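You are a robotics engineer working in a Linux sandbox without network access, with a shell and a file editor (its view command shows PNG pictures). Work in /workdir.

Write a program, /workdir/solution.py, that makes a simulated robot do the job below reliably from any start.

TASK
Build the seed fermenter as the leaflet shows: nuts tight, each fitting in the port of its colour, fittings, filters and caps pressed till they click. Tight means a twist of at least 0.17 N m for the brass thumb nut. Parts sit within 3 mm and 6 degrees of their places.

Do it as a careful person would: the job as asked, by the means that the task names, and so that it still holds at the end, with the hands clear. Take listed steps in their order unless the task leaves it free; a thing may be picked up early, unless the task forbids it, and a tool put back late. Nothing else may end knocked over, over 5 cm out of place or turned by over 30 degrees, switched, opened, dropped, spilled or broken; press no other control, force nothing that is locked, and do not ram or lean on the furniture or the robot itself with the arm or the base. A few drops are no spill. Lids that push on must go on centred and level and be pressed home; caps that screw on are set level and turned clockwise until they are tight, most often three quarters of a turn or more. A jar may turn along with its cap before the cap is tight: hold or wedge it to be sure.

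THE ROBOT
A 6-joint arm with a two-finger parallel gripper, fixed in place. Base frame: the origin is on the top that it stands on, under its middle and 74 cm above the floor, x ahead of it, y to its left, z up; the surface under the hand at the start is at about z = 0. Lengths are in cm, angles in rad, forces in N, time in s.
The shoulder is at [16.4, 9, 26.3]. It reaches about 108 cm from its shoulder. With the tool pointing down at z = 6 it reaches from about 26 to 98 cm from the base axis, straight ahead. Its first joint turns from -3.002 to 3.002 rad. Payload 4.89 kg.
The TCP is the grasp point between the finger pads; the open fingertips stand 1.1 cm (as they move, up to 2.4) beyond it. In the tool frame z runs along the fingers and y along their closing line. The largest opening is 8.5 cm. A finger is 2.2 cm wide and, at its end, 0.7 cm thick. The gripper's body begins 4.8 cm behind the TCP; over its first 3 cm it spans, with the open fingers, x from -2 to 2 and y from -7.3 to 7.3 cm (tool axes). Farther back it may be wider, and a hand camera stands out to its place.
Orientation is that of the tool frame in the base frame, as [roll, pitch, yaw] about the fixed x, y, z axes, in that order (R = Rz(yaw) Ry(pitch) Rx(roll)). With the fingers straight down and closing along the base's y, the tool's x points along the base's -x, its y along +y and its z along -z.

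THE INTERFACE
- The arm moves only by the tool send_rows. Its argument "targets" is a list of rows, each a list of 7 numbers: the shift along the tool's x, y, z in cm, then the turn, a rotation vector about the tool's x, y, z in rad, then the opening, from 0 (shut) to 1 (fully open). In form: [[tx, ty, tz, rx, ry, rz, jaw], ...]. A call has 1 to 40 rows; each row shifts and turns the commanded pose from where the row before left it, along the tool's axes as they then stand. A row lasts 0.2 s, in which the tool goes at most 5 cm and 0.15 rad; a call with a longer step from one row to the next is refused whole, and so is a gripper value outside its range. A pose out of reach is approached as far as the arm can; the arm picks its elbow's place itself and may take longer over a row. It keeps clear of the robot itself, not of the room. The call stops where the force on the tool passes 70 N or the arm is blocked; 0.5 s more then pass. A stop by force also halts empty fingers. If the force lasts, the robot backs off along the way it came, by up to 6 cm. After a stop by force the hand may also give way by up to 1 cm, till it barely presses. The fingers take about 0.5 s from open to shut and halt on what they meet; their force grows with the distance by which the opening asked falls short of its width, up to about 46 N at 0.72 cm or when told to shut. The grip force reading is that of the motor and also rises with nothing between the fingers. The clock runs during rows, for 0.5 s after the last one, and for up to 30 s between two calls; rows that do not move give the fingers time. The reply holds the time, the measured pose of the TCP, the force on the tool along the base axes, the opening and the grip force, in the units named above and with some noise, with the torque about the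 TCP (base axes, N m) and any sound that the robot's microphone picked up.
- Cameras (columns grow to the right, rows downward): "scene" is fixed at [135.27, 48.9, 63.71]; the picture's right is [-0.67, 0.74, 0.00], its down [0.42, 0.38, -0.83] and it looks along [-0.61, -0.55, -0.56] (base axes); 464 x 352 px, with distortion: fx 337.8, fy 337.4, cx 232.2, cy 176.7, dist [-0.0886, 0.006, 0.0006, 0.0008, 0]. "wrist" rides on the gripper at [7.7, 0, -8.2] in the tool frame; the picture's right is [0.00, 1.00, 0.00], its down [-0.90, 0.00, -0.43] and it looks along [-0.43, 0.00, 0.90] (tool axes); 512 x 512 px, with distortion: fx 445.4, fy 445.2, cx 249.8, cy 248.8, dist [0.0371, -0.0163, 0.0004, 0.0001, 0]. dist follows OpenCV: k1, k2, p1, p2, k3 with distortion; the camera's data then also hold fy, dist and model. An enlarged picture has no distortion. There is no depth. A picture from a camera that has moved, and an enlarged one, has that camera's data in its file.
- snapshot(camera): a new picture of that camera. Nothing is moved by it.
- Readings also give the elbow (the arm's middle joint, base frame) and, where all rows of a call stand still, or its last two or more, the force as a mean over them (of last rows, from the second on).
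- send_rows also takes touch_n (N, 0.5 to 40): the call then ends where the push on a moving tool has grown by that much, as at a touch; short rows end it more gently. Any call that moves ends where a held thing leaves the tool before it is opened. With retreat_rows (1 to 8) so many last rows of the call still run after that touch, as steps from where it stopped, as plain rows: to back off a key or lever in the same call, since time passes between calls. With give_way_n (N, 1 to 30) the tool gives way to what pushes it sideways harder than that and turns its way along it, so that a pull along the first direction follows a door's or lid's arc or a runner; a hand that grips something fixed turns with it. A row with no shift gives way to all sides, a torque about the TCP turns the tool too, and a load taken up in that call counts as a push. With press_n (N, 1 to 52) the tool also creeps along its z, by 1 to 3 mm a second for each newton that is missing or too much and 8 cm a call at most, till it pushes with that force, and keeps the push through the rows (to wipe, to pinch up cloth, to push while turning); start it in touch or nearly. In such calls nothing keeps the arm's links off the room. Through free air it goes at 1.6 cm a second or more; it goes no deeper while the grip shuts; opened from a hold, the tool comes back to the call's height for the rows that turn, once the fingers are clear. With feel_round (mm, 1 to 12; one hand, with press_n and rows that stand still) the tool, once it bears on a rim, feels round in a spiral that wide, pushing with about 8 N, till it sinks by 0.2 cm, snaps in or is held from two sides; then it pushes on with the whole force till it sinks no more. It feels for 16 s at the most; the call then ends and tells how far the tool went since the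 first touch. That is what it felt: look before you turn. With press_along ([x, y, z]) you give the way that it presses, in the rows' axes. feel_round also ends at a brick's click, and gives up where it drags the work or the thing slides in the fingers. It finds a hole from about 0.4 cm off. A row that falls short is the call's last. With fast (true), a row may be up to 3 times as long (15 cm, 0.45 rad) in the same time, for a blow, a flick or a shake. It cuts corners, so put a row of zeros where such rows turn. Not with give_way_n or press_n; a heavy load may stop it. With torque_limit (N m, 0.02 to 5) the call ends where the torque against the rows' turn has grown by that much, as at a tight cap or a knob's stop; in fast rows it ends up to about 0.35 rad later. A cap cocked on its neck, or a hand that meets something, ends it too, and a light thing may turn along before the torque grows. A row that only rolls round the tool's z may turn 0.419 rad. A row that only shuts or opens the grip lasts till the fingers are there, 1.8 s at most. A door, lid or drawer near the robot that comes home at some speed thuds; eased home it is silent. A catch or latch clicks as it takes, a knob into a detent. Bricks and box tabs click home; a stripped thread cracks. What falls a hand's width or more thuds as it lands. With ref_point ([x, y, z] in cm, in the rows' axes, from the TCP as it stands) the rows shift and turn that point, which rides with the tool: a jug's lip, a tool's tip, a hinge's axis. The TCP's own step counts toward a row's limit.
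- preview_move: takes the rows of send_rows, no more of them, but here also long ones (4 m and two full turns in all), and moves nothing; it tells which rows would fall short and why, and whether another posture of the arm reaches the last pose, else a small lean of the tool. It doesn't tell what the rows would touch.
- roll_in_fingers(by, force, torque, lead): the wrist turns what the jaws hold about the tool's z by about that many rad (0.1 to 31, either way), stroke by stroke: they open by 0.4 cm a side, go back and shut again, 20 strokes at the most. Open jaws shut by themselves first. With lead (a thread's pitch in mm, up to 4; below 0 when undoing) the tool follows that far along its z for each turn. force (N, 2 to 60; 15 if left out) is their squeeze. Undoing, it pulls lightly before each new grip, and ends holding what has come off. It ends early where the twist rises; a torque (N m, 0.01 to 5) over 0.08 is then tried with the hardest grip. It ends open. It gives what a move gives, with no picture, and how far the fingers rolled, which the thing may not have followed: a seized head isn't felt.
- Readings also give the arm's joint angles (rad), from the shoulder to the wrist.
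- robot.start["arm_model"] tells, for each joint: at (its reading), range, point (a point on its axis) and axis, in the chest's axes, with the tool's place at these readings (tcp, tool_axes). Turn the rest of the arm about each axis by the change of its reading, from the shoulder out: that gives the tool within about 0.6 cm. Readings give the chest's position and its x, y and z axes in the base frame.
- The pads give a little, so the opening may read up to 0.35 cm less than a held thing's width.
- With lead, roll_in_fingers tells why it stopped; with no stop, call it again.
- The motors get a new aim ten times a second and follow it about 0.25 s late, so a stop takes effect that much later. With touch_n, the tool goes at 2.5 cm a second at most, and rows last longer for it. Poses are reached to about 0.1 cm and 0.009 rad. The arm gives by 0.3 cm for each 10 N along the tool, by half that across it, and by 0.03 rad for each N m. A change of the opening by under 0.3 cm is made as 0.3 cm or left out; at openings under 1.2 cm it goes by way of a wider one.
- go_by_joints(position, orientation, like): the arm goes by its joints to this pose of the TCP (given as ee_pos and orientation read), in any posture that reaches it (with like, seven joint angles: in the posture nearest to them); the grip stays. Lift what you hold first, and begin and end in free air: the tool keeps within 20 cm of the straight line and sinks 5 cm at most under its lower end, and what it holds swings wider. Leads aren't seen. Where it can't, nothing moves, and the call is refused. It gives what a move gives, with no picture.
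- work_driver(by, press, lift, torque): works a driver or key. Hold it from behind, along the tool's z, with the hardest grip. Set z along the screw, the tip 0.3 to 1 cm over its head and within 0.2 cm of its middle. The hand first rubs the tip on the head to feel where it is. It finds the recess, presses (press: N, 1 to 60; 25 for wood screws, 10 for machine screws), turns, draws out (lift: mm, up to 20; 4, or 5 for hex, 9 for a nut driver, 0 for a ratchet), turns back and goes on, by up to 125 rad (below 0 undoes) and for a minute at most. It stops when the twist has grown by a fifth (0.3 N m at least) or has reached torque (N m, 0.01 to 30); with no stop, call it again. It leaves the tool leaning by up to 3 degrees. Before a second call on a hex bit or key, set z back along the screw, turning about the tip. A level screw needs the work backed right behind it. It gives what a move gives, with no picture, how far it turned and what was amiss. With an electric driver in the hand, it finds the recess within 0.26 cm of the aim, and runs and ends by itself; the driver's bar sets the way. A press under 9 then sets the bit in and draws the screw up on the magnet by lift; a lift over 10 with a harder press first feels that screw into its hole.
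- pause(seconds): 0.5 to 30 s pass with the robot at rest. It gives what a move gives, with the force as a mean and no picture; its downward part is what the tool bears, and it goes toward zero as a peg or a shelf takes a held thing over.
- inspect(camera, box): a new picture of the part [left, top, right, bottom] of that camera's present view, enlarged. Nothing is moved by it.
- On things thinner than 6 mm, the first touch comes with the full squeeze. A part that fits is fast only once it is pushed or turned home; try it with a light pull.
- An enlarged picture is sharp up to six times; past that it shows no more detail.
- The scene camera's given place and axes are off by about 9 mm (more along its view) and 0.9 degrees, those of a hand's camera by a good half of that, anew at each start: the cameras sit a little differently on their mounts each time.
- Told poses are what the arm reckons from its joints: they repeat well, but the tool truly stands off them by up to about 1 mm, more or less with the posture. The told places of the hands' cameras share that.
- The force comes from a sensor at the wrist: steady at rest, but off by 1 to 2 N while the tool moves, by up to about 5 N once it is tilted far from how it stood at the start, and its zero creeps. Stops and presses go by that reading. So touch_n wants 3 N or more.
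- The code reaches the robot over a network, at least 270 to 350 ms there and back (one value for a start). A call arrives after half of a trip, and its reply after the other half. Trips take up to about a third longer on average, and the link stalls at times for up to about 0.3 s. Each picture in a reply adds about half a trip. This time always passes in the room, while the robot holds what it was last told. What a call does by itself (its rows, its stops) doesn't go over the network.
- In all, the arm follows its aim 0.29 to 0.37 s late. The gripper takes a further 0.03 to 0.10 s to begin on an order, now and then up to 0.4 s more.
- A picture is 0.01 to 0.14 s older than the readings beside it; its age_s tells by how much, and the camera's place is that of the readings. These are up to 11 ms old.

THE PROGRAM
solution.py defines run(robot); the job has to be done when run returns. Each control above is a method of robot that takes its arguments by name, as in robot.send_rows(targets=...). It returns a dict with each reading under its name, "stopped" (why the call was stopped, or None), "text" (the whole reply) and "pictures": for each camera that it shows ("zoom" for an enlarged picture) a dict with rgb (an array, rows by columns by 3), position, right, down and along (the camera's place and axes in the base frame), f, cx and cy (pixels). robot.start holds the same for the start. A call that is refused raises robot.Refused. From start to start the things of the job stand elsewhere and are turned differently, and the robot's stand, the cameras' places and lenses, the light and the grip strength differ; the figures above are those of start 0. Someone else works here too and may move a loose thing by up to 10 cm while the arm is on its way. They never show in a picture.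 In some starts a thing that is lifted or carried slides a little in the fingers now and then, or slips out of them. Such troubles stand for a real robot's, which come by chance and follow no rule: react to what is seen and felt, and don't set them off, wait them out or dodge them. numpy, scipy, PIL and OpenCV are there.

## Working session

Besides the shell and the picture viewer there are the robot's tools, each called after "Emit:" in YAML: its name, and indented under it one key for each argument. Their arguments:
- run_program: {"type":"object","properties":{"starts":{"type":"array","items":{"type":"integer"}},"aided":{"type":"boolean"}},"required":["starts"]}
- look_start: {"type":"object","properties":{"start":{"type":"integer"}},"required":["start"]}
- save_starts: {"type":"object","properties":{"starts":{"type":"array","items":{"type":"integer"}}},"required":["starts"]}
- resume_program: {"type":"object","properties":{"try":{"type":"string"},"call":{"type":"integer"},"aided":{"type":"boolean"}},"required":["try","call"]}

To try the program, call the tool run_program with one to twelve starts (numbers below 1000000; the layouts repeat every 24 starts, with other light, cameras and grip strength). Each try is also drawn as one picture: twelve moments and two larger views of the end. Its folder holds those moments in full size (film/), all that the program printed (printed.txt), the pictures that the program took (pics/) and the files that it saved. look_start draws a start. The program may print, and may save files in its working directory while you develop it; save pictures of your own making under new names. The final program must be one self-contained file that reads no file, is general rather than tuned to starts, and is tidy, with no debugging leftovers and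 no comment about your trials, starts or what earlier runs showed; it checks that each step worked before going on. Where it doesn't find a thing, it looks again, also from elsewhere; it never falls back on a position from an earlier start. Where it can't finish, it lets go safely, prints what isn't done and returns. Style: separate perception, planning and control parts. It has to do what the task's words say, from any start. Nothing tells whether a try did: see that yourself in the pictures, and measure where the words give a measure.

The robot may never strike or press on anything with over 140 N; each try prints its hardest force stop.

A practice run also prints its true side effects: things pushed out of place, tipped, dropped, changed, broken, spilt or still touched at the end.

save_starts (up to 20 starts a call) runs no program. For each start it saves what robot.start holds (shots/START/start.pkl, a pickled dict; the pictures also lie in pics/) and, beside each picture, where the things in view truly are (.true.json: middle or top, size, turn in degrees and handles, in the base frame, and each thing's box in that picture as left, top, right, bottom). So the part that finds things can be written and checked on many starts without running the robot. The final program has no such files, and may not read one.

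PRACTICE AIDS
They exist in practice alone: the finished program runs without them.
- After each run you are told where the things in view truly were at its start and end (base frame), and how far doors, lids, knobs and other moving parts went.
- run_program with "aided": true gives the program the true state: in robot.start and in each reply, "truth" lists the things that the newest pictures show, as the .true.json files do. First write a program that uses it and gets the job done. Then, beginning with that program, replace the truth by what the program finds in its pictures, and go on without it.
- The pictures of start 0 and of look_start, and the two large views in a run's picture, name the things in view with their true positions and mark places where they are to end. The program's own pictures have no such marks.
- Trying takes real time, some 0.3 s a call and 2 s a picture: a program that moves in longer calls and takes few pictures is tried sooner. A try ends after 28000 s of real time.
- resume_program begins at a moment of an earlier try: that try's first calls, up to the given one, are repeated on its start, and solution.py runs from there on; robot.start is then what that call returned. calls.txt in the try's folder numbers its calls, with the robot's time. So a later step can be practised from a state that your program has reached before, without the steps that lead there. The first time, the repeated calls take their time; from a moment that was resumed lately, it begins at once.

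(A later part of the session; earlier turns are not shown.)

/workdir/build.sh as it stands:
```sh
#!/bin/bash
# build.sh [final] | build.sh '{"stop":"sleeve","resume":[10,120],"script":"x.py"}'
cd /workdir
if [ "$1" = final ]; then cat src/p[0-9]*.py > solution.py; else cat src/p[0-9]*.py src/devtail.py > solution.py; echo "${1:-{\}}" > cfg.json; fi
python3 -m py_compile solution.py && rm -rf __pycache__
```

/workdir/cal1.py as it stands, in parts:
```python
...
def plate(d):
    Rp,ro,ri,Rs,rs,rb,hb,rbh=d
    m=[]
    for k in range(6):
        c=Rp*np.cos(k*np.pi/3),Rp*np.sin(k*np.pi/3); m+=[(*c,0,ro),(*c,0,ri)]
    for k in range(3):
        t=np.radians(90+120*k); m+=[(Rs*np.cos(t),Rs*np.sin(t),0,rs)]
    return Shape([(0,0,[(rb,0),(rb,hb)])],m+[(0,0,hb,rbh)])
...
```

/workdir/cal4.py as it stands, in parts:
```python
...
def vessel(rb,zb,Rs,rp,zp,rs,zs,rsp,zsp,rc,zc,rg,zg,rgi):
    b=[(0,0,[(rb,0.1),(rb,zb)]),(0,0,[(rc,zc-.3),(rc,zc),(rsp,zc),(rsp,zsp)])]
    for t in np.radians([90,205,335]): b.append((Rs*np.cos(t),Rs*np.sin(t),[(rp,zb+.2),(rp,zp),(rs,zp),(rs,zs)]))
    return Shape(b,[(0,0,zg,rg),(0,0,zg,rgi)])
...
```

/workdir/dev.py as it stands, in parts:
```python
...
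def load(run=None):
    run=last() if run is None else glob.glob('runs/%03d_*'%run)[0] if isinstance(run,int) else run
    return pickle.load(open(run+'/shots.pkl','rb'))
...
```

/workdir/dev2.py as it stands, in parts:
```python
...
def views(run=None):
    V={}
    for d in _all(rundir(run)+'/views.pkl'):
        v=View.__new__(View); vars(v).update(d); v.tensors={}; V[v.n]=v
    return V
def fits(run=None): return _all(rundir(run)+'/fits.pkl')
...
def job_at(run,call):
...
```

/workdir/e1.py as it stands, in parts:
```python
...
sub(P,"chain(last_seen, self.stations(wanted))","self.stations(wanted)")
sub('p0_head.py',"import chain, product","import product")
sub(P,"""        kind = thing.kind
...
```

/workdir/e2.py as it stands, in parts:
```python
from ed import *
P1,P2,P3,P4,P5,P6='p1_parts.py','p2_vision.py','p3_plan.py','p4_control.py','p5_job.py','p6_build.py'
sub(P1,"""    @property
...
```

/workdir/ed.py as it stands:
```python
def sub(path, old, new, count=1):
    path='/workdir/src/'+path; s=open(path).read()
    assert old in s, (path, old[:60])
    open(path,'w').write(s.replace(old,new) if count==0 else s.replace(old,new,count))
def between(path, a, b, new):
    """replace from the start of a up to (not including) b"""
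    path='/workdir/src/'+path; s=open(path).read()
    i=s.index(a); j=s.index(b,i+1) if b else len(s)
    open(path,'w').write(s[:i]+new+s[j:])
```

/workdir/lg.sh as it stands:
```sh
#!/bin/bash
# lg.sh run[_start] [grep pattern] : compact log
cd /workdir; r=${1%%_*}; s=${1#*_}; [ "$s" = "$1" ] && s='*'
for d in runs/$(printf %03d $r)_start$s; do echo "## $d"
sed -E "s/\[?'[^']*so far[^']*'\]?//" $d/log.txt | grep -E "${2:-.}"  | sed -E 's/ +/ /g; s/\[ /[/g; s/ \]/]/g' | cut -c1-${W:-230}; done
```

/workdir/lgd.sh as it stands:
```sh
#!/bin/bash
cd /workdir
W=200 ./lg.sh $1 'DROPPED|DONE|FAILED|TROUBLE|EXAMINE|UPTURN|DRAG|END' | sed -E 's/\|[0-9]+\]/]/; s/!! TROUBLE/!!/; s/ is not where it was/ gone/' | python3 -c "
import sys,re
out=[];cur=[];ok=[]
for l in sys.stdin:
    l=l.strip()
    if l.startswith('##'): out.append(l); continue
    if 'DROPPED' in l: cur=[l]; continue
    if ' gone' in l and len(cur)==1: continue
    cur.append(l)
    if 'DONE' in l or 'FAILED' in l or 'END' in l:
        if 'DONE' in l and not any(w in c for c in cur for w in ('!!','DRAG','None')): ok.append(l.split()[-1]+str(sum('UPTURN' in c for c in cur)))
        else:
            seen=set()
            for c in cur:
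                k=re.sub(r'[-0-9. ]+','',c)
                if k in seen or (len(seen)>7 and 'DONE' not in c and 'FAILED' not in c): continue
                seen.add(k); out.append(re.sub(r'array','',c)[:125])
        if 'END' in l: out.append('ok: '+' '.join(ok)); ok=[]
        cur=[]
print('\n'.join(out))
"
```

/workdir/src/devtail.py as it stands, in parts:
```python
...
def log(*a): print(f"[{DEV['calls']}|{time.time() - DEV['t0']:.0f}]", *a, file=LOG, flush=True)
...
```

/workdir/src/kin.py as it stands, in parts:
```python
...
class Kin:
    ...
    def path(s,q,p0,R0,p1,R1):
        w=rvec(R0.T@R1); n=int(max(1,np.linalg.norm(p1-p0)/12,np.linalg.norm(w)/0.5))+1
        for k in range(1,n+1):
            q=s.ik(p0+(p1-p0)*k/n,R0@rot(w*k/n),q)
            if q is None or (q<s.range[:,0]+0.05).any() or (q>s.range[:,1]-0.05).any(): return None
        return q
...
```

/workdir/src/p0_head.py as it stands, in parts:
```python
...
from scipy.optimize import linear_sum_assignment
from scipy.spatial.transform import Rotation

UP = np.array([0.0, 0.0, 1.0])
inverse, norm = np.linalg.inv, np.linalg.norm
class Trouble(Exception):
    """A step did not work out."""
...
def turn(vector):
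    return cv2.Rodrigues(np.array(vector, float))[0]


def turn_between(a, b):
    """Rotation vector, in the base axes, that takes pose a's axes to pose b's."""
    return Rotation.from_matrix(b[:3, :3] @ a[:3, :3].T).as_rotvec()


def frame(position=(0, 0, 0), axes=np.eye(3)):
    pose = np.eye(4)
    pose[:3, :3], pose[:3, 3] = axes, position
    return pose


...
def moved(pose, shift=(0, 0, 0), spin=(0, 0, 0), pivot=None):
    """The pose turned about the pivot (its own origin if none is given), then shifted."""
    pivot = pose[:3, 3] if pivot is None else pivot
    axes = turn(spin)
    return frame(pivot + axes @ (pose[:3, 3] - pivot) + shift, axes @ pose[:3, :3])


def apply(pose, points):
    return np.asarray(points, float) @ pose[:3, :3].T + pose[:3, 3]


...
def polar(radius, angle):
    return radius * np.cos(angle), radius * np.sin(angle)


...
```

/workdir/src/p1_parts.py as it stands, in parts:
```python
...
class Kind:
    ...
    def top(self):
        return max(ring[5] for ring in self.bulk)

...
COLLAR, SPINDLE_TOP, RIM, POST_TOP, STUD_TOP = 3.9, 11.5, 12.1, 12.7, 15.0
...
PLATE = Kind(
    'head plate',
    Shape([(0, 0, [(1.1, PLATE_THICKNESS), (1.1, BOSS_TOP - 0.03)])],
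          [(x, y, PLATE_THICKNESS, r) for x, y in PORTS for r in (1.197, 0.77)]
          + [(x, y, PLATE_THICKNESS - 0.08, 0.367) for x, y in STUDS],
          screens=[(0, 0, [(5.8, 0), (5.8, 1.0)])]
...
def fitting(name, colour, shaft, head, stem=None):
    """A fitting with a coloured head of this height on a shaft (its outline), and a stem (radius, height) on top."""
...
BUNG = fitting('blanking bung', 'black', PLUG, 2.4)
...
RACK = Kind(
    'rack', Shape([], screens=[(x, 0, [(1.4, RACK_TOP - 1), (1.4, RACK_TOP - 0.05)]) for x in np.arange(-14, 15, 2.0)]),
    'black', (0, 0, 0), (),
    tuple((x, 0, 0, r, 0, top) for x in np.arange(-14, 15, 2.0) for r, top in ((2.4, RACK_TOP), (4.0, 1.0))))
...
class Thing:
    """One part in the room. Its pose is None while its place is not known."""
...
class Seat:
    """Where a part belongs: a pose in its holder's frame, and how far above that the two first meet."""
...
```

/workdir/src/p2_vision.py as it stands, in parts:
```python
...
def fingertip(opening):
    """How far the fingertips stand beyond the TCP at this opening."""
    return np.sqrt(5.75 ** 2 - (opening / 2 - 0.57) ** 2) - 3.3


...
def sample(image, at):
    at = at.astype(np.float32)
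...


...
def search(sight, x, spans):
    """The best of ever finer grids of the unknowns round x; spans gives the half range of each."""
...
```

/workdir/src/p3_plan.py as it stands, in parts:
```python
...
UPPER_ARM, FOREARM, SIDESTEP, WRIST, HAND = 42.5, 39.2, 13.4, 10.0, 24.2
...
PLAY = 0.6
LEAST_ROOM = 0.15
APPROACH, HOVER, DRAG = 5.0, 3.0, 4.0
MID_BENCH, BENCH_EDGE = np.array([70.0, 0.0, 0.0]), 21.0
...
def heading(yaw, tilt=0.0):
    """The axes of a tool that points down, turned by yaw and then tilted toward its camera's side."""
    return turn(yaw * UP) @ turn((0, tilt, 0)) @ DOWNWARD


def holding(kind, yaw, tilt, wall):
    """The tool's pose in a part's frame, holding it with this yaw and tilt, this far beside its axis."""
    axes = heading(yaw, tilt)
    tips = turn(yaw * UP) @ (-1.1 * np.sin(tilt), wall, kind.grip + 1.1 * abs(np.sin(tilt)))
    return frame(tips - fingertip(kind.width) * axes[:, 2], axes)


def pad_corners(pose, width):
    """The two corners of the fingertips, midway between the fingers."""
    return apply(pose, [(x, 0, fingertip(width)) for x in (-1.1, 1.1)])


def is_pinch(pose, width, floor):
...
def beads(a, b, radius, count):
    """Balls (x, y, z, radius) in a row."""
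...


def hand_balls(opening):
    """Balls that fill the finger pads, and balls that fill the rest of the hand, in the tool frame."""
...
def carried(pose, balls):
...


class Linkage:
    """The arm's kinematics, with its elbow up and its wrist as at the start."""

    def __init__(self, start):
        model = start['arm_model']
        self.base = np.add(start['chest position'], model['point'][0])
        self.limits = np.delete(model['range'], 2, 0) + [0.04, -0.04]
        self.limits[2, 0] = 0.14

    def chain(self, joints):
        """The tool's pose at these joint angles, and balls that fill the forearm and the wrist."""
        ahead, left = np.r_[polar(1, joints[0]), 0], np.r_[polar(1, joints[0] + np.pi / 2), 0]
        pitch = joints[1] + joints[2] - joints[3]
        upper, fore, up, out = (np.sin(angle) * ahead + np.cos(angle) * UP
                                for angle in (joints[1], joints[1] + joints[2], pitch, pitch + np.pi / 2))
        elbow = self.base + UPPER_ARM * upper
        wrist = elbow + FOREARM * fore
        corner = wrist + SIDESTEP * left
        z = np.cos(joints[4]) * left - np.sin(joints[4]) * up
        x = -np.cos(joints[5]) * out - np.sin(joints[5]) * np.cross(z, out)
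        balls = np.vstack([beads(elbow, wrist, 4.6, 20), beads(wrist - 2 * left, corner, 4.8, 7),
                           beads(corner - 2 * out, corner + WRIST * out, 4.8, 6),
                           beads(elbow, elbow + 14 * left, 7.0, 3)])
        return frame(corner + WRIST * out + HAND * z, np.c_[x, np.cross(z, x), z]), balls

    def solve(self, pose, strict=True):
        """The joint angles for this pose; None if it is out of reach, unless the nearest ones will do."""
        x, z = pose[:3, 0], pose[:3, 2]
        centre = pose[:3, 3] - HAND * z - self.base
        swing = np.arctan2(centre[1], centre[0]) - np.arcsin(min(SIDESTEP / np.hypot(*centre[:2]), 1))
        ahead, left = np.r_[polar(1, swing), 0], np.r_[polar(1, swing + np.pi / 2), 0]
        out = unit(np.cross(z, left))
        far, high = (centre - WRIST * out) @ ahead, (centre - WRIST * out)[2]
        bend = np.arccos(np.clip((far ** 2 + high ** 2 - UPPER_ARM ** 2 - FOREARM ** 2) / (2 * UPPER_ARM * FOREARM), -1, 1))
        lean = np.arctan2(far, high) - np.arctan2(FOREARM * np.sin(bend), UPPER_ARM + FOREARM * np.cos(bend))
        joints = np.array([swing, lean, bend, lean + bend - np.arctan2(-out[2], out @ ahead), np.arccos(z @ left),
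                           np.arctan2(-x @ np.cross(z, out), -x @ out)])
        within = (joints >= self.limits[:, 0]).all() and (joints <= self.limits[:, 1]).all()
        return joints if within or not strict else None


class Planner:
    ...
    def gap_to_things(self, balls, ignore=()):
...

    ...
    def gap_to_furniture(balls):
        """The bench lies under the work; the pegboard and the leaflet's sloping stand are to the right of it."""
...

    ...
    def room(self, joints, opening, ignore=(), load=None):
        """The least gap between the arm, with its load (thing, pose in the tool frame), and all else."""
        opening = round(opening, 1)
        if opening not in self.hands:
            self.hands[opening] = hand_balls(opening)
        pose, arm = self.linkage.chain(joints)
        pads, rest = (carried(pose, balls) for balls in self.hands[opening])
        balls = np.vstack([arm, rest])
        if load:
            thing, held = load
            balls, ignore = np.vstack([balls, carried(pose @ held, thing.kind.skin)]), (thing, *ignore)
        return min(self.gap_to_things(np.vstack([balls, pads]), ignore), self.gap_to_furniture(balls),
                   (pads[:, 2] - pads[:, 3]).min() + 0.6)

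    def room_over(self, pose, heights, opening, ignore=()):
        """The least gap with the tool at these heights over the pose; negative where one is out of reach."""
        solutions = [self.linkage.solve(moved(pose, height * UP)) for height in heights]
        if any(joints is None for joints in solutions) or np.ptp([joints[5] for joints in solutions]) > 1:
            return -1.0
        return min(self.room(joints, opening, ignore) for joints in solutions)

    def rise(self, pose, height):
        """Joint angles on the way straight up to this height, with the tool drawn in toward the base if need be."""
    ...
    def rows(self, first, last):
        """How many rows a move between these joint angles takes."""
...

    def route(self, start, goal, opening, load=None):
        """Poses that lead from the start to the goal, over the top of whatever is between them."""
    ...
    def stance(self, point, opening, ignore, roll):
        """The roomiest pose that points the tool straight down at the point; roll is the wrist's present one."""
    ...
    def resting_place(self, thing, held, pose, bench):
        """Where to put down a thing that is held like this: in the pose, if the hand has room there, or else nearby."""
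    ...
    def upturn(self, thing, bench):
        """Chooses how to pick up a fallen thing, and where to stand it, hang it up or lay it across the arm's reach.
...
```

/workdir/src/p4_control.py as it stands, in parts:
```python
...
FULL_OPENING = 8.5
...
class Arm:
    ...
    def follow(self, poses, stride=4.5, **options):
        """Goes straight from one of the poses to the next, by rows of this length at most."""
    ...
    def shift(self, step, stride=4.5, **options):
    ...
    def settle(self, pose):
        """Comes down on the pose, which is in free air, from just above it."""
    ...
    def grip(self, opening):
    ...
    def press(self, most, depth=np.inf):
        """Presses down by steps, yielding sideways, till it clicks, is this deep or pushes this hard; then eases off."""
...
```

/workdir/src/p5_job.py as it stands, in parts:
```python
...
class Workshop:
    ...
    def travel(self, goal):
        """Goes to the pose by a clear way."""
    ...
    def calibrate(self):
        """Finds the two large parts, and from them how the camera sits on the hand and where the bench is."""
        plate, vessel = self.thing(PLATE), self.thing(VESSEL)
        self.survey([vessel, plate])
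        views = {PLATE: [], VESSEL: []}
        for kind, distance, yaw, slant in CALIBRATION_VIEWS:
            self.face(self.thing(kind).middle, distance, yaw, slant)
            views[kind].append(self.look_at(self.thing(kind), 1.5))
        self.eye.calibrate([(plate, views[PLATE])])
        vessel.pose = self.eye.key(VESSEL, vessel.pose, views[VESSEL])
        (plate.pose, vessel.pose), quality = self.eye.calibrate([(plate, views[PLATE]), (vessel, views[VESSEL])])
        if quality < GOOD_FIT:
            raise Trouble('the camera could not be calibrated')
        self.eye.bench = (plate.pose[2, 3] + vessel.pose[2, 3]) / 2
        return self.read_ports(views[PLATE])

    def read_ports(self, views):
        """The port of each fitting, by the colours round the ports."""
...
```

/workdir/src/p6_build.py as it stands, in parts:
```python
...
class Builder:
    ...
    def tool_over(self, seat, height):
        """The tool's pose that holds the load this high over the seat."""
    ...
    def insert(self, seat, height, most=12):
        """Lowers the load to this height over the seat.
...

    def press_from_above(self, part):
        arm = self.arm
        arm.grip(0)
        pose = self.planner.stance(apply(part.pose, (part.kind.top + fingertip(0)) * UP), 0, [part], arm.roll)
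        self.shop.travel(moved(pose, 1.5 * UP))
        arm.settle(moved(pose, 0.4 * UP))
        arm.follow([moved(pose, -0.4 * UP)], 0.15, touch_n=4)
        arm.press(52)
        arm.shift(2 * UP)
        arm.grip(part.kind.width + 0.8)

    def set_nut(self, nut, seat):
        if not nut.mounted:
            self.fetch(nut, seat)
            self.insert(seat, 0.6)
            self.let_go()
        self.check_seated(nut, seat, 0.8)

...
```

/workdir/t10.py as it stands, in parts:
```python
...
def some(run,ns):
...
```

```bash
cd /workdir; W=330 ./lg.sh 28_2 | awk -F'[[|]' '$2>=597 && $2<=647' | grep -v "fit \|attitudes" | sed -E 's/F \[[^]]*\] T \[[^]]*\]//; s/out of reach, approached as far as the arm can//' | cut -c1-240| head -32; echo; W=330 ./lg.sh 28_3 | awk -F'[[|]' '$2>=1195 && $2<=1203' | grep -v "fit \|attitudes" | sed -E 's/F \[[^]]*\] T \[[^]]*\]//; s/out of reach, approached as far as the arm can//' | cut -c1-220; sed -n '640,646p' runs/028_start2/calls.txt | cut -c1-200
```

```text
[600|2023] EXAMINE blanking bung None q 0.26 [('black blanking bung', [55.1, -34.7, 0.9], 90)]
[607|2060] EXAMINE blanking bung [54.3 -34.8 0.9] lean 90 low 0.02 q 0.76 [('black blanking bung', [55.1, -34.7, 0.9], 90)]
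[607|2061] UPTURN blanking bung (-15, 75, '[60. -16.1 10.4] lean 0 low 7.98')
[611|2070] send_rows 4 [0.79 -0.04 2.77] {'touch_n': 12} -> z 5.03  o 2.92 g 0.1 
[612|2072] send_rows 6 [0.54 -0.04 2.07] {'touch_n': 6} -> z 2.85  o 2.92 g 0.1 
[615|2077] send_rows 6 [-0.63 0.01 -2.42] {'touch_n': 12} -> z 5.35  o 1.68 g 43.8 
[616|2077] in hand blanking bung q 0.69>0.69 d [-0.01 0.01 -0. -0.11 0.3 -0.43]
[616|2078] !! TROUBLE there is no clear way
[617|2082] !! TROUBLE there is no clear way
[618|2085] !! TROUBLE there is no clear way
[619|2089] !! TROUBLE there is no clear way
[619|2089] FAILED blanking bung there is no clear way [('black blanking bung', [55.0, -34.7, 12.4], 90)]
[620|2091] send_rows 3 [-0.76 0.02 -2.9] {} -> z 17.36  o 0.0 g 31.8 stopped in row 3: the held thing left the tool; the commanded pose is ['heard: thud']
[620|2092] !! TROUBLE there is no clear way
[621|2094] == CHECKPOINT 19 click_in acidity probe real 2094s t 1557.0
[621|2094] grasp acidity probe yaw 30 tilt 0 0.3s
[625|2099] send_rows 4 [-0.09 -0.05 1.61] {'touch_n': 12} -> z 16.21  o 2.83 g 0.1 
[626|2101] send_rows 9 [0.05 0.03 3.49] {'touch_n': 6} -> z 12.64  o 2.83 g 0.0 
[629|2107] send_rows 6 [0. 0. -2.5] {'touch_n': 12} -> z 15.14  o 1.68 g 44.1 
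[631|2110] in hand acidity probe q 0.80>0.80 d [0.01 -0.01 0.01 0.1 0.2 -0.]
[632|2114] send_rows 7 [-11.53 -5.29 -9.88] {} -> z 32.10  o 5.12 g 0.1 ['heard: thud']
[632|2114] DROPPED acidity probe [51.7 -20.8 28.7] 6/15
[633|2116] !! TROUBLE the acidity probe is not where it was
[642|2151] send_rows 8 [6.54 -11.5 3.2] {} -> z 12.41  o 8.53 g 0.0 [": row 8 (row 8: the arm would meet the robot's body; short by 1.1 cm and 0.087 rad)"]
[643|2151] send_rows 1 [0.46 -0.76 -0.6] {} -> z 12.42  o 8.53 g 0.0 [": row 1 (row 1: the arm would meet the robot's body; short by 1.1 cm and 0.087 rad)"]
[644|2152] send_rows 1 [0.47 -0.76 -0.59] {} -> z 12.42  o 8.53 g 0.0 [": row 1 (row 1: the arm would meet the robot's body; short by 1.1 cm and 0.087 rad)"]
[644|2152] !! TROUBLE the arm does not get there
[646|2154] send_rows 4 [-3. 0.28 -3.99] {} -> z 13.23  o 8.53 g 0.0 [": row 1 (row 1: the arm would meet the robot's body; short by 0.5 cm and 0.0 rad)"]

[1196|4080] send_rows 21 [-2.53 8.84 18.72] {} -> z 13.60  o 8.53 g 0.0 
[1198|4094] send_rows 19 [0.31 -8.36 -0.23] {} -> z 13.81  o 8.53 g 0.0 
[1199|4103] EXAMINE exhaust filter [44.1 10.1 1.5] lean 50 low -0.12 q 0.81 []
[1199|4103] grasp exhaust filter yaw 1 tilt 40 76.5s
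[1200|4108] send_rows 2 [0. 0. 0.] {} -> z 13.81  o 4.59 g 0.1 
[1201|4110] send_rows 5 [-2.28 -0.56 6.84] {} -> z 7.83  o 4.59 g 0.1 [": row 5 (row 5: the arm would meet the robot's body; short by 0.5 cm and 0.122 rad)", 
[1202|4110] send_rows 1 [0.3 -0.35 -0.25] {} -> z 7.82  o 4.59 g 0.1 [": row 1 (row 1: the arm would meet the robot's body; short by 0.5 cm and 0.122 rad)", 
[1203|4111] send_rows 1 [0.31 -0.34 -0.27] {} -> z 7.82  o 4.59 g 0.1 [": row 1 (row 1: the arm would meet the robot's body; short by 0.5 cm and 0.122 rad)", 
[1203|4111] !! TROUBLE the arm does not get there
640 1595.4 s send_rows
641 1595.8 s inspect
642 1604.5 s send_rows
643 1605.7 s send_rows
644 1606.9 s send_rows
645 1608.2 s send_rows
646 1609.4 s send_rows
```

```bash
cd /workdir; python3 - <<'E'
import pickle,numpy as np
np.set_printoptions(precision=2,suppress=True,linewidth=200)
for s in (0,2,3,9):
    d=pickle.load(open(f'shots/{s}/start.pkl','rb')); m=d['arm_model']
    if s==0: print({k:np.array(v) for k,v in m.items()}); print(d.keys())
    print(d['chest position'], np.array(m['point'][0]), d['ee_pos'])
E
grep -h "would meet" runs/02*/log.txt | sed -E 's/.*(row [0-9]+: [^;]*);.*/\1/' | sed -E 's/row [0-9]+: //' | sort | uniq -c;  grep -h "out of reach, appr" runs/02[3-8]*/log.txt | sed -E 's/.*\(row [0-9]+: ([^;]*);.*/\1/' | cut -c1-100| sort | uniq -c
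```

```text
{'at': array([-0.86,  0.  ,  0.  ,  1.97,  1.97,  1.57, -0.86]), 'range': array([[-2.97,  2.97],
       [-1.66,  1.95],
       [ 0.  ,  0.  ],
       [ 0.03,  2.86],
       [-1.15,  4.76],
       [-2.97,  2.97],
       [-3.05,  3.05]]), 'point': array([[  6.  ,   0.  ,   0.  ],
       [ 16.44,   9.02,   0.  ],
       [ 16.44,   9.02,   0.  ],
       [  6.61,   0.37,  42.5 ],
       [ 30.23, -26.98,  27.3 ],
       [ 39.84, -18.68,  27.3 ],
       [ 46.38, -26.26,  17.31]]), 'axis': array([[ 0.  ,  0.  ,  1.  ],
       [ 0.76,  0.65,  0.  ],
       [ 0.  ,  0.  ,  0.  ],
       [ 0.76,  0.65,  0.  ],
       [-0.76, -0.65,  0.  ],
       [-0.65,  0.76, -0.  ],
       [ 0.  , -0.  , -1.  ]]), 'slides': array([False, False, False, False, False, False, False]), 'tcp': array([ 46.39, -26.27,   3.11]), 'tool_axes': array([[-1., -0., -0.],
       [-0.,  1., -0.],
       [ 0., -0., -1.]])}
dict_keys(['stopped', 'text', 't', 'ee_pos', 'orientation', 'force', 'ft_torque', 'opening', 'grip_force', 'joint angles', 'elbow', 'chest position', 'chest axes', 'pictures', 'arm_model'])
[0.0, 0.0, 26.3] [6. 0. 0.] [46.38, -26.27, 29.39]
[-0.0, -0.01, 26.31] [6. 0. 0.] [39.54, 34.96, 26.27]
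[0.0, 0.0, 26.3] [6. 0. 0.] [56.68, -1.06, 26.66]
[0.0, 0.0, 26.3] [6. 0. 0.] [52.05, -24.11, 30.12]
    182 the arm would meet the robot's body
      3 joint 3 at its end (1 is at the shoulder)
     35 joint 6 at its end (1 is at the shoulder)
    182 the arm would meet the robot's body
```

```bash
cd /workdir; cat > /tmp/a.py <<'E'
exec(open('/workdir/dev2.py').read())
ims=[]
for s in range(12):
    d=pickle.load(open(f'/workdir/shots/{s}/start.pkl','rb')); p=d['pictures']['scene']
    xs,ys=np.meshgrid(np.arange(10,130,0.25),np.arange(30,-50,-0.25))
    P=np.dstack([xs,ys,0*xs])-p['position']; c=P@np.array([p['right'],p['down'],p['along']]).T
    u,v=c[...,0]/c[...,2],c[...,1]/c[...,2]; r2=u*u+v*v; k=1+p['dist'][0]*r2+p['dist'][1]*r2*r2
    im=sample(p['rgb'],np.dstack([u*k*p['f']+p['cx'],v*k*p['f']+p['cy']]))
    for x in range(20,130,20): cv2.line(im,((x-10)*4,0),((x-10)*4,319),(255,255,0),1)
    for y in (20,0,-20,-40): cv2.line(im,(0,(30-y)*4),(479,(30-y)*4),(255,255,0),1)
    ims.append(im)
M=np.vstack([np.hstack(ims[i:i+3]) for i in range(0,12,3)]); cv2.imwrite('/workdir/v/a.png',M[...,::-1])
E
python3 /tmp/a.py; python3 - <<'E'
import json,glob
f=sorted(glob.glob('/workdir/shots/0/pics/*scene*.true.json'))[0]
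d=json.load(open(f)); T=d if isinstance(d,list) else d.get('things',d); print([t['name'] for t in T])
E
```

```text
['fermenter vessel', 'steel turbine', 'white spacer sleeve', 'teal impeller', 'red seal ring', 'beige head plate', 'purple spindle cap', 'brass thumb nut', 'brass thumb nut', 'brass thumb nut', 'red acidity probe', 'blue oxygen probe', 'yellow temperature sensor', 'green air sparger', 'orange sample pipe', 'black blanking bung']
```

View /workdir/v/a.png

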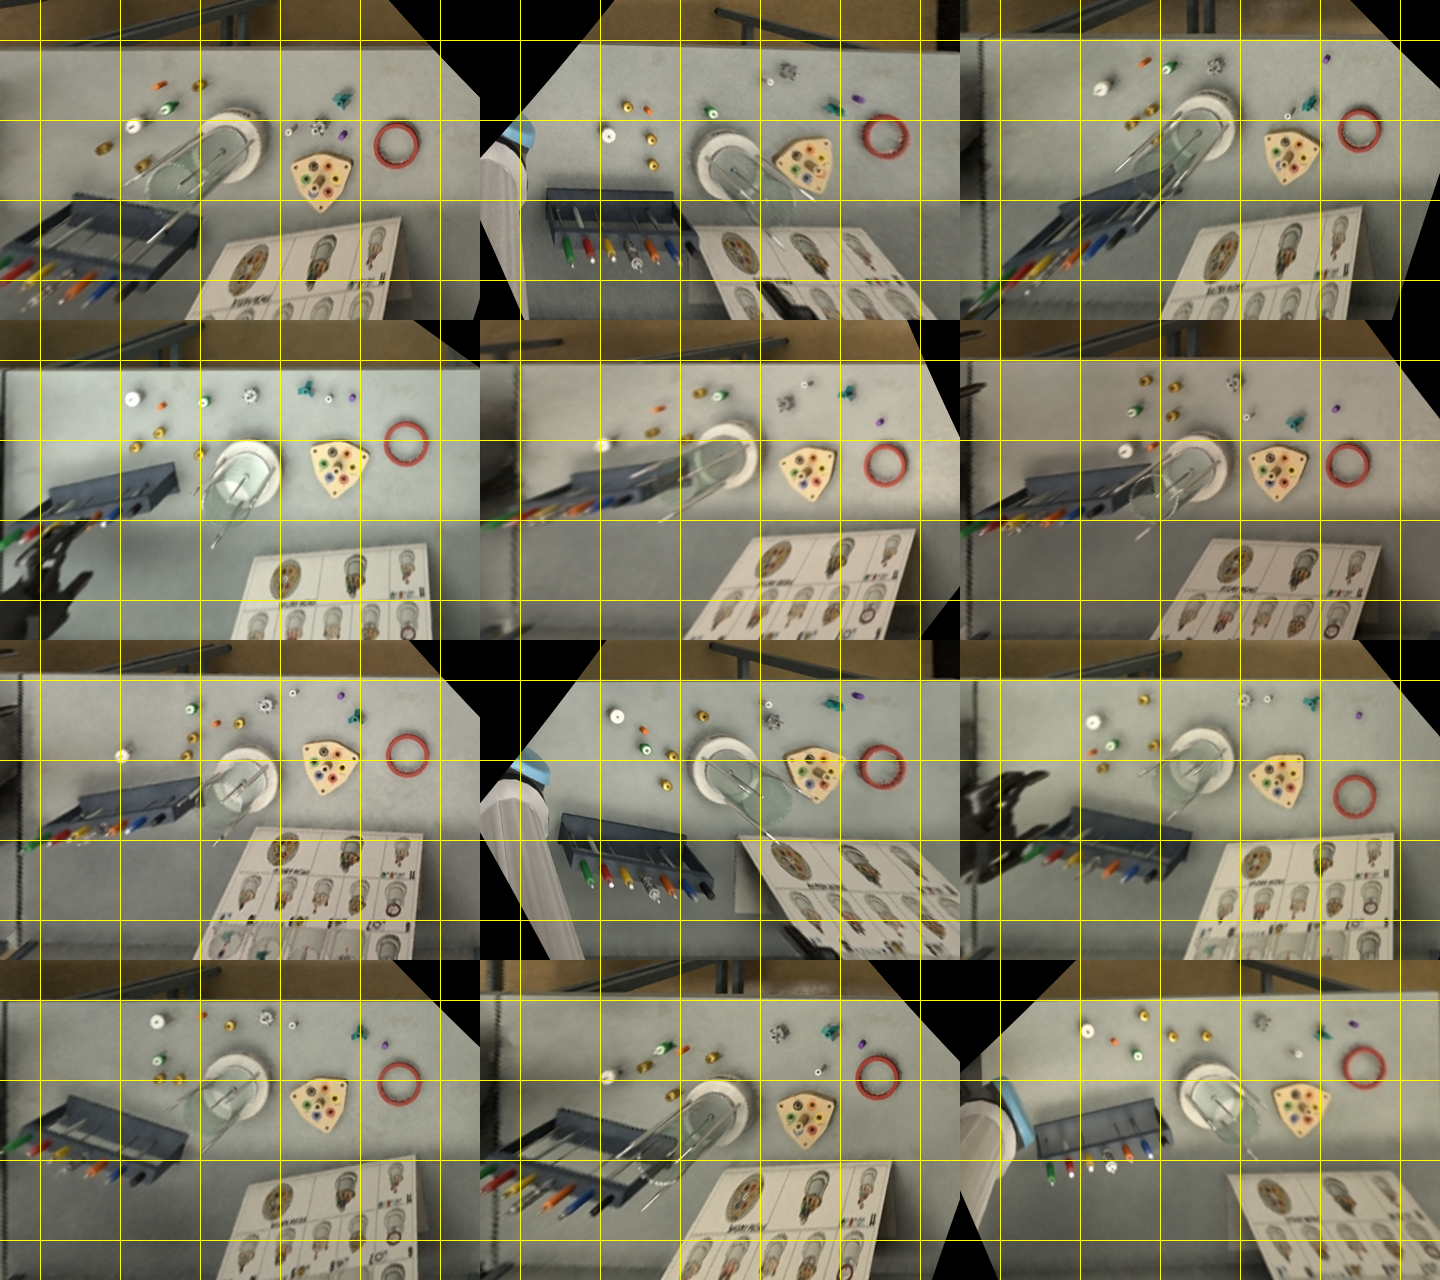

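```bash
cd /workdir; mkdir -p bak/src_r28; cp src/p*.py bak/src_r28/
cat > /tmp/e.py <<'E'
import sys; sys.path.insert(0,'/workdir')
from ed import *
between('p3_plan.py','def holding(','def pad_corners','''def holding(kind, yaw, tilt, wall):
    """The tool's pose in a part's frame, holding it with this yaw and tilt, this far beside its axis.

    The less of the part there is to grip, the nearer to its axis the lower corner of a tilted pad is kept.
    """
    axes, sine, cosine = heading(yaw, tilt), abs(np.sin(tilt)), np.cos(tilt)
    corner = min(1.1 * (cosine - sine), max(0.15 * (kind.waist[1] - kind.grip) * cosine / max(sine, 1e-6), 0.3))
    tips = turn(yaw * UP) @ (np.sign(tilt) * (corner - 1.1 * cosine), wall, kind.grip + 1.1 * sine)
    return frame(tips - fingertip(kind.width) * axes[:, 2], axes)


''')
sub('p3_plan.py','''        """The tool's pose at these joint angles, and balls that fill the forearm and the wrist."""''',
'''        """The tool's pose at these joint angles, and balls that fill the forearm, the wrist and the rest of the robot."""''')
between('p3_plan.py','        balls = np.vstack([beads(elbow, wrist, 4.6, 20)','    def solve(','''        return (frame(corner + WRIST * out + HAND * z, np.c_[x, np.cross(z, x), z]),
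                np.vstack([beads(elbow, wrist, 4.6, 20), beads(elbow, elbow + 14 * left, 7.0, 3)]),
                np.vstack([beads(wrist - 2 * left, corner, 4.8, 7), beads(corner - 2 * out, corner + WRIST * out, 4.8, 6)]),
                np.vstack([beads(self.base * (1, 1, 0), self.base + 2 * UP, 8.0, 8),
                           beads(self.base, self.base + 16 * left, 7.0, 5), beads(self.base + 14 * left, elbow + 14 * left, 6.0, 12)]))

''')
between('p3_plan.py','        pose, arm = self.linkage.chain(joints)','    def room_over','''        pose, forearm, wrist, trunk = self.linkage.chain(joints)
        pads, rest = (carried(pose, balls) for balls in self.hands[opening])
        balls = np.vstack([wrist, rest])
        if load:
            thing, held = load
            balls, ignore = np.vstack([balls, carried(pose @ held, thing.kind.skin)]), (thing, *ignore)
        to_trunk = (cdist(balls[:, :3], trunk[:, :3]) - balls[:, 3:] - trunk[:, 3]).min() - SELF_MARGIN
        balls = np.vstack([balls, forearm])
        return min(self.gap_to_things(np.vstack([balls, pads]), ignore), self.gap_to_furniture(balls), to_trunk,
                   (pads[:, 2] - pads[:, 3]).min() + 0.6)

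''')
sub('p3_plan.py','LEAST_ROOM = 0.15\n','LEAST_ROOM, SELF_MARGIN = 0.15, 0.0\n')
sub('p0_head.py','from scipy.spatial.transform','from scipy.spatial.distance import cdist\nfrom scipy.spatial.transform')
sub('p5_job.py','''        self.eye.bench = (plate.pose[2, 3] + vessel.pose[2, 3]) / 2
        return self.read_ports(views[PLATE])
''','''        ports = self.read_ports(views[PLATE])
        error = self.touch_top(vessel, SPINDLE_TOP)
        self.arm.shift(2 * UP)
        self.arm.grip(FULL_OPENING)
        if abs(error) > 0.45:
            raise Trouble('the spindle is not felt where it is seen')
        self.eye.mount[2, 3] -= error
        plate.pose, vessel.pose = moved(plate.pose, error * UP), moved(vessel.pose, error * UP)
        self.eye.bench = (plate.pose[2, 3] + vessel.pose[2, 3]) / 2
        return ports

    def touch_top(self, thing, height):
        """Sets the shut fingers on the thing's top, at this height on its axis. Returns how much higher they found it."""
        arm = self.arm
        arm.grip(0)
        pose = self.planner.stance(apply(thing.pose, (height + fingertip(0)) * UP), 0, [thing], arm.roll)
        self.travel(moved(pose, 1.5 * UP))
        arm.settle(moved(pose, 0.5 * UP))
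        arm.follow([moved(pose, -0.6 * UP)], 0.1, touch_n=3)
        return (arm.pose - pose)[2, 3]
''')
sub('p5_job.py','''"""Finds the two large parts, and from them how the camera sits on the hand and where the bench is."""''',
'''"""Finds the two large parts, and from their sight and a touch how the camera sits on the hand.

        Returns the port of each fitting.
        """''')
between('p6_build.py','    def press_from_above','    def set_nut','''    def press_from_above(self, part):
        self.shop.touch_top(part, part.kind.top)
        self.arm.press(52)
        self.arm.shift(2 * UP)
        self.arm.grip(part.kind.width + 0.8)

''')
E
python3 /tmp/e.py; cat > x7.py <<'E'
shop, arm, eye, P = job.shop, job.arm, job.eye, job.planner
def main(job=job, shop=shop, arm=arm, P=P, eye=eye, robot=robot):
    rng = np.random.default_rng(int(abs(arm.pose[0, 3]) * 100)); L = P.linkage
    shop.travel(frame((55, 0, 30), heading(0))); out = []
    def gap(j):
        pose, fore, wrist, trunk = L.chain(j); b = np.vstack([wrist, carried(pose, hand_balls(8.5)[1])])
        hand = carried(pose, np.vstack(hand_balls(8.5)))
        return (cdist(b[:, :3], trunk[:, :3]) - b[:, 3:] - trunk[:, 3]).min(), (cdist(hand[:, :3], fore[:, :3]) - hand[:, 3:] - fore[:, 3]).min()
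    while len(out) < 250:
        yaw = rng.uniform(-3.14, 3.14); T = frame((rng.uniform(25, 75), rng.uniform(-35, 20), rng.uniform(3, 30)), turn((*polar(rng.uniform(0, 1.4), rng.uniform(0, 6.28)), 0)) @ heading(yaw))
        j = L.solve(T)
        if j is None or P.gap_to_furniture(np.vstack(L.chain(j)[1:3])) < 0 or not -3 < min(gap(j)) < 7: continue
        j0 = L.solve(arm.pose); js = np.linspace(j0, j, 25)[1:]; here = arm.pose; rows = []
        for q in js:
            g = L.chain(q)[0]; rows.append([*map(float, (g - here)[:3, 3] @ here[:3, :3]), *map(float, turn_between(here, g) @ here[:3, :3]), 1.0]); here = g
        try: r = robot.robot.preview_move(targets=rows)
        except robot.Refused as e: log('refused', e); continue
        if len(out) < 2: log(r['text'][:500].replace('\n', ' | '))
        out.append((j, js, [gap(q) for q in js], r['text']))
    pickle.dump(out, open('prev.pkl', 'wb'))
main()
E
./build.sh '{"script":"x7.py"}'
```

```text
(no output)
```

Emit:
run_program:
  starts: [0]

```text
start 0: the program ran to its end; ended at 92 s after 251 calls; force stops 0; side effects: none; picture: runs/030_start0/film.png
truly, at the start (base frame, cm): fermenter vessel middle [72.0, -1.3, 7.5], turned 172.0 degrees; steel turbine middle [92.5, 2.4, 1.2], turned 173.0 degrees; white spacer sleeve middle [85.9, 1.9, 1.0], turned -148.0 degrees; teal impeller middle [97.8, 8.9, 1.2], turned 157.0 degrees; red seal ring middle [110.8, -2.2, 0.6], turned -161.0 degrees; beige head plate middle [93.1, -10.7, 1.7], turned -179.0 degrees; purple spindle cap middle [97.9, 0.1, 0.7], turned -149.0 degrees; brass thumb nut middle [63.8, 12.2, 0.9], turned -179.0 degrees; brass thumb nut middle [50.7, -6.5, 0.9], turned -173.0 degrees; brass thumb nut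 middle [41.4, -2.5, 0.9], turned -144.0 degrees; red acidity probe middle [39.3, -18.7, 7.1], turned 169.0 degrees; blue oxygen probe middle [56.6, -22.0, 7.1], turned 169.0 degrees; yellow temperature sensor middle [43.6, -19.5, 7.0], turned 169.0 degrees; green air sparger middle [34.9, -17.9, 7.5], turned 169.0 degrees; orange sample pipe middle [52.2, -21.2, 7.0], turned 169.0 degrees; black blanking bung middle [60.9, -22.8, 9.8], turned 169.0 degrees
truly, at the end (base frame, cm): fermenter vessel middle [72.0, -1.3, 7.5], turned 172.0 degrees; steel turbine middle [92.5, 2.4, 1.2], turned 173.0 degrees; white spacer sleeve middle [85.9, 1.9, 1.0], turned -148.0 degrees; teal impeller middle [97.8, 8.9, 1.2], turned 157.0 degrees; red seal ring middle [110.8, -2.2, 0.6], turned -161.0 degrees; beige head plate middle [93.1, -10.7, 1.7], turned -179.0 degrees; purple spindle cap middle [97.9, 0.1, 0.7], turned -149.0 degrees; brass thumb nut middle [63.8, 12.2, 0.9], turned -179.0 degrees; brass thumb nut middle [50.7, -6.5, 0.9], turned -173.0 degrees; brass thumb nut middle [41.4, -2.5, 0.9], turned -144.0 degrees; red acidity probe middle [39.3, -18.7, 7.1], turned 169.0 degrees; blue oxygen probe middle [56.6, -22.0, 7.1], turned 169.0 degrees; yellow temperature sensor middle [43.6, -19.5, 7.0], turned 169.0 degrees; green air sparger middle [34.9, -17.9, 7.5], turned 169.0 degrees; orange sample pipe middle [52.2, -21.2, 7.0], turned 169.0 degrees; black blanking bung middle [60.9, -22.8, 9.8], turned 169.0 degrees
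```

```bash
cd /workdir; head -c 900 runs/030_start0/log.txt; python3 - <<'E'
import pickle,re,numpy as np
np.set_printoptions(precision=2,suppress=True,linewidth=200)
O=pickle.load(open('/workdir/runs/030_start0/prev.pkl','rb'))
bad=[];ok=[];other=0
for j,js,g,t in O:
    g=np.array(g)
    m=re.search(r"row (\d+): the arm would meet",t)
    if m: k=int(m.group(1))-1; bad.append((*g[k],*js[k]))
    elif 'short' in t and 'row' in t: other+=1
    else: ok.append(g.min(0))
bad=np.array(bad); ok=np.array(ok); print(len(bad),len(ok),other)
print(bad[np.argsort(-bad[:,:2].min(1))][:14]); print(np.sort(ok[:,0])[:20], np.sort(ok[:,1])[:20])
E
```

```text
[1|2] every row is in reach
[1|2] every row is in reach
[1|68] TRUTH []
[1|68] END real 68s
18 232 0
[[ 9.35  6.52 -1.94  0.43  2.53  1.76  1.03  2.71]
 [14.94  5.84 -1.89 -0.08  2.29  1.44  0.68 -2.46]
 [11.46  5.64 -1.9  -0.1   2.36  1.03  0.55  1.4 ]
 [26.68  3.06 -0.28  0.81  1.39  2.09  2.57 -1.95]
 [10.66  3.    0.1   0.29  2.5   2.35  2.57 -2.43]
 [22.21  2.8  -0.44  0.56  2.04  2.11  2.59 -1.98]
 [ 9.75  2.79 -0.18  0.22  2.54  3.02  2.59 -1.99]
 [20.71  2.79  0.67  0.6   2.12  1.94  2.61 -2.47]
 [19.55  2.67 -0.07  0.32  2.17  2.19  2.62  0.68]
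 [20.1   2.66  0.19  0.44  2.16  1.69  2.61  1.17]
 [24.78  2.57  0.15  0.79  1.75  3.52  2.65 -1.76]
 [22.16  2.47  0.17  0.27  2.05  1.64  2.63 -1.93]
 [10.32  2.35 -1.23  0.88  2.41  4.31  0.84  0.48]
 [26.55  2.33  0.25  0.88  1.55  1.95  2.67 -1.77]]
[0.97 1.11 1.2  1.47 1.96 2.06 2.09 2.51 2.55 2.6  2.8  2.89 3.2  3.23 3.32 3.34 3.46 3.62 3.79 3.81] [0.51 0.7  0.71 0.8  1.02 1.31 1.31 1.42 1.56 1.63 1.99 2.14 2.22 2.32 2.32 2.53 2.8  2.81 2.83 2.86]
```

```bash
cd /workdir; sed -n '1p' /dev/null; cat > /tmp/a.py <<'E'
exec(open('/workdir/dev2.py').read())
import re
job=job_at((28,3),802); L=job.planner.linkage
def gap(j,o=8.5):
    pose, fore, wrist, trunk = L.chain(j); b = np.vstack([wrist, carried(pose, hand_balls(o)[1])])
    hand = carried(pose, np.vstack(hand_balls(o)))
    return np.array([(cdist(b[:, :3], trunk[:, :3]) - b[:, 3:] - trunk[:, 3]).min(), (cdist(hand[:, :3], fore[:, :3]) - hand[:, 3:] - fore[:, 3]).min()])
j=L.solve(job.arm.pose,False); print('s3 802',job.arm.pose[:3,3],job.arm.pose[:3,2],j,gap(j))
for run,c in (((28,2),668),((28,2),705)):
    jb=job_at(run,c); j=L.solve(jb.arm.pose,False); print(run,jb.arm.pose[:3,3],jb.arm.pose[:3,2],j,gap(j))
for t in (40,-40):
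    T=frame((44,10,7.8),heading(0,np.radians(t))); j=L.solve(T,False); print(t,j,gap(j))
O=pickle.load(open('/workdir/runs/030_start0/prev.pkl','rb'))
for j,js,g,t in O:
    m=re.search(r"row (\d+): the arm would meet",t)
    if m:
        k=int(m.group(1))-1
        if js[k][4]<2.5: p,f,w,tr=L.chain(js[k]); print(js[k],np.array(g[k]),p[:3,3],w[0,:3],w[-1,:3])
print(sorted([(round(js[:,4].max(),2)) for j,js,g,t in O if 'would meet' not in t])[-12:], sorted([(round(js[:,0].min(),2)) for j,js,g,t in O if 'would meet' not in t])[:12])
E
python3 /tmp/a.py; grep -m3 -n "joint angles" runs/028_start3/printed.txt | head -3
```

```text
s3 802 [37.334 -8.766 22.133] [ 0.319 -0.906 -0.277] [-0.01   0.689  2.71   4.269  2.698 -2.489] [4.266 0.074]Traceback (most recent call last):
  File "/tmp/a.py", line 10, in <module>
    jb=job_at(run,c); j=L.solve(jb.arm.pose,False); print(run,jb.arm.pose[:3,3],jb.arm.pose[:3,2],j,gap(j))
  File "<string>", line 50, in job_at
FileNotFoundError: [Errno 2] No such file or directory: '/workdir/runs/028_start2/ck0668.pkl'
```

```bash
cd /workdir; sed -i 's/for run,c in .*/for run,c in [((28,2),int(f[-8:-4])) for f in sorted(glob.glob("\/workdir\/runs\/028_start2\/ck*.pkl"))[-5:-3]]:/' /tmp/a.py; python3 /tmp/a.py
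```

```text
s3 802 [37.334 -8.766 22.133] [ 0.319 -0.906 -0.277] [-0.01   0.689  2.71   4.269  2.698 -2.489] [4.266 0.074]
(28, 2) [ 21.944 -33.666  13.179] [ 0.578 -0.171 -0.798] [-1.975 -0.008  2.708  2.613  0.929 -1.623] [3.704 6.305]
(28, 2) [ 21.944 -33.666  13.159] [ 0.578 -0.171 -0.798] [-1.975 -0.007  2.708  2.614  0.929 -1.623] [3.697 6.305]
40 [-0.064  0.509  1.96   1.772  1.612 -0.049] [23.526  7.553]
-40 [-0.158  0.857  2.797  4.347  1.47  -0.121] [-0.095  3.921]
[-1.894 -0.08   2.293  1.443  0.684 -2.459] [14.938  5.842] [ 28.679 -33.487  27.24 ] [ -4.801 -25.919  45.187] [  7.517 -37.623  38.227]
[-1.235  0.882  2.414  4.314  0.841  0.482] [10.317  2.346] [ 49.512 -34.975  13.604] [ 12.945 -25.934  14.569] [ 29.215 -25.813  23.078]
[-1.942  0.429  2.527  1.758  1.031  2.71 ] [9.353 6.525] [ 26.733 -17.944   9.559] [ -4.899 -22.48   26.426] [  8.132 -31.457  17.111]
[-0.747 -0.672  2.632  1.709  1.315 -2.026] [0.714 7.178] [29.284  5.041 19.507] [11.842 -8.135 44.674] [29.411 -3.416 42.181]
[-1.898 -0.105  2.365  1.033  0.553  1.401] [11.455  5.637] [ 32.661 -27.222  29.948] [ -4.187 -23.795  43.646] [  9.314 -31.935  34.231]
[-1.471  0.652  2.785  2.251  1.031  1.756] [1.222 6.523] [31.611  3.655  5.512] [  5.442 -14.512  22.581] [ 21.14  -16.72   13.315]
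[-1.019 -1.126  2.648  1.543  0.989  0.81 ] [-0.065  6.433] [34.621  4.439 26.519] [ 4.711 -1.722 46.515] [23.067 -2.161 46.732]
[-1.287  0.791  2.783  4.303  0.955  1.035] [1.004 2.596] [ 41.923 -25.354  12.525] [  7.942 -13.796  20.598] [ 24.815 -16.642  27.258]
[np.float64(2.5), np.float64(2.5), np.float64(2.51), np.float64(2.54), np.float64(2.55), np.float64(2.6), np.float64(2.65), np.float64(2.68), np.float64(2.69), np.float64(2.69), np.float64(2.76), np.float64(2.82)] [np.float64(-1.76), np.float64(-1.55), np.float64(-1.47), np.float64(-1.47), np.float64(-1.47), np.float64(-1.45), np.float64(-1.43), np.float64(-1.38), np.float64(-1.37), np.float64(-1.33), np.float64(-1.32), np.float64(-1.31)]
```

```bash
cd /workdir; cat > /tmp/e.py <<'E'
import sys; sys.path.insert(0,'/workdir')
from ed import *
between('p3_plan.py','        pose, forearm, wrist, trunk = self.linkage.chain(joints)','    def room_over','''        pose, forearm, wrist, trunk = self.linkage.chain(joints)
        pads, hand = (carried(pose, balls) for balls in self.hands[opening])
        if load:
            thing, held = load
            hand, ignore = np.vstack([hand, carried(pose @ held, thing.kind.skin)]), (thing, *ignore)
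        balls = np.vstack([forearm, wrist, hand])
        return min(self.gap_to_things(np.vstack([balls, pads]), ignore), self.gap_to_furniture(balls),
                   (pads[:, 2] - pads[:, 3]).min() + 0.6,
                   gap_between(np.vstack([wrist, hand]), trunk) - 1.5, gap_between(hand, forearm) - 3.1)

''')
sub('p3_plan.py','LEAST_ROOM, SELF_MARGIN = 0.15, 0.0\n','LEAST_ROOM = 0.15\n')
sub('p3_plan.py','''class Linkage:''','''def gap_between(balls, others):
    return (cdist(balls[:, :3], others[:, :3]) - balls[:, 3:] - others[:, 3]).min()


class Linkage:''')
sub('p3_plan.py','''        self.limits[2, 0] = 0.14
''','''        self.limits[0, 0], self.limits[2, 0] = -1.6, 0.14
''')
E
python3 /tmp/e.py; cat > /tmp/a.py <<'E'
exec(open('/workdir/dev2.py').read())
cks=sorted(int(f[-8:-4]) for f in glob.glob("/workdir/runs/028_start2/ck*.pkl")); print(cks)
job=job_at((28,2),[c for c in cks if c<=621][-1]); P=job.planner
F=[f for f in fits((28,2)) if f['name']=='blanking bung' and 616 in f['views']]
import t10
E
sed -n 1,30p t10.py
```

```text
from dev2 import *
def some(run,ns):
    V={}
    with open(rundir(run)+'/views.pkl','rb') as f:
        while len(V)<len(ns):
            try: d=pickle.load(f)
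            except EOFError: break
            if d['n'] in ns: v=View.__new__(View); vars(v).update(d); v.tensors={}; V[v.n]=v
    return V
if __name__=='__main__':
    ims=[];L=[]
    for s,n in eval(sys.argv[1]):
        v=some((27,s),[n])[n]; F=[f for f in fits((27,s)) if f['views']==[n]]; e=eye_for(v)
        for f in (F[0],max(F,key=lambda f:f['q'])):
            k=KIND[f['name']]; ims.append(overlay(e,k.whole or k.shape,f['pose'],v)); L.append('%d %d %.2f'%(s,n,f['q']))
    show(ims,4,480,labels=L)
```

```bash
cd /workdir; cat > /tmp/a.py <<'E'
from t10 import *
cks=sorted(int(f[-8:-4]) for f in glob.glob("/workdir/runs/028_start2/ck*.pkl"))
job=job_at((28,2),621); P=job.planner; shop=job.shop
v=some((28,2),[616,610])
F=[f for f in fits((28,2)) if f['name']=='blanking bung' and f['views']==[610]]
b=shop.thing(BUNG); b.pose=F[-1]['pose']; b.mounted=False
t=time.time(); ch=P.upturn(b,job.eye.bench); print(time.time()-t); grasp,goal=ch
start=moved(b.pose@grasp,2.5*UP); held=inverse(grasp); shop.load=(b,held)
spare=P.resting_place(b,held,goal,job.eye.bench); slot=Seat(Thing(RACK,spare),np.eye(4),1.2); G=job.tool_over(slot,slot.entry+HOVER)
L=P.linkage; j0,j1=L.solve(start),L.solve(G); print(start[:3,3],start[:3,2],G[:3,3],G[:3,2],j0,j1,P.room(j0,1.7,load=shop.load),P.room(j1,1.7,load=shop.load))
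for h in (15,21,27,33):
    corners=[j0,*P.rise(start,h),*P.rise(G,h)[::-1],j1]
    path=[j for a,c in zip(corners,corners[1:]) for j in np.linspace(a,c,2*P.rows(a,c)+1)[1:]]
    print(h,np.array([P.room(j,1.7,load=shop.load) for j in path]).round(1)[::2])
try: print(len(P.route(start,G,1.7,shop.load)))
except Trouble as e: print(e)
E
PYTHONPATH=/workdir python3 /tmp/a.py
```

```text
Traceback (most recent call last):
  File "/tmp/a.py", line 1, in <module>
    from t10 import *
  File "/workdir/t10.py", line 1, in <module>
    from dev2 import *
  File "/workdir/dev2.py", line 2, in <module>
    import numpy as np,cv2
ModuleNotFoundError: No module named 'cv2'
```

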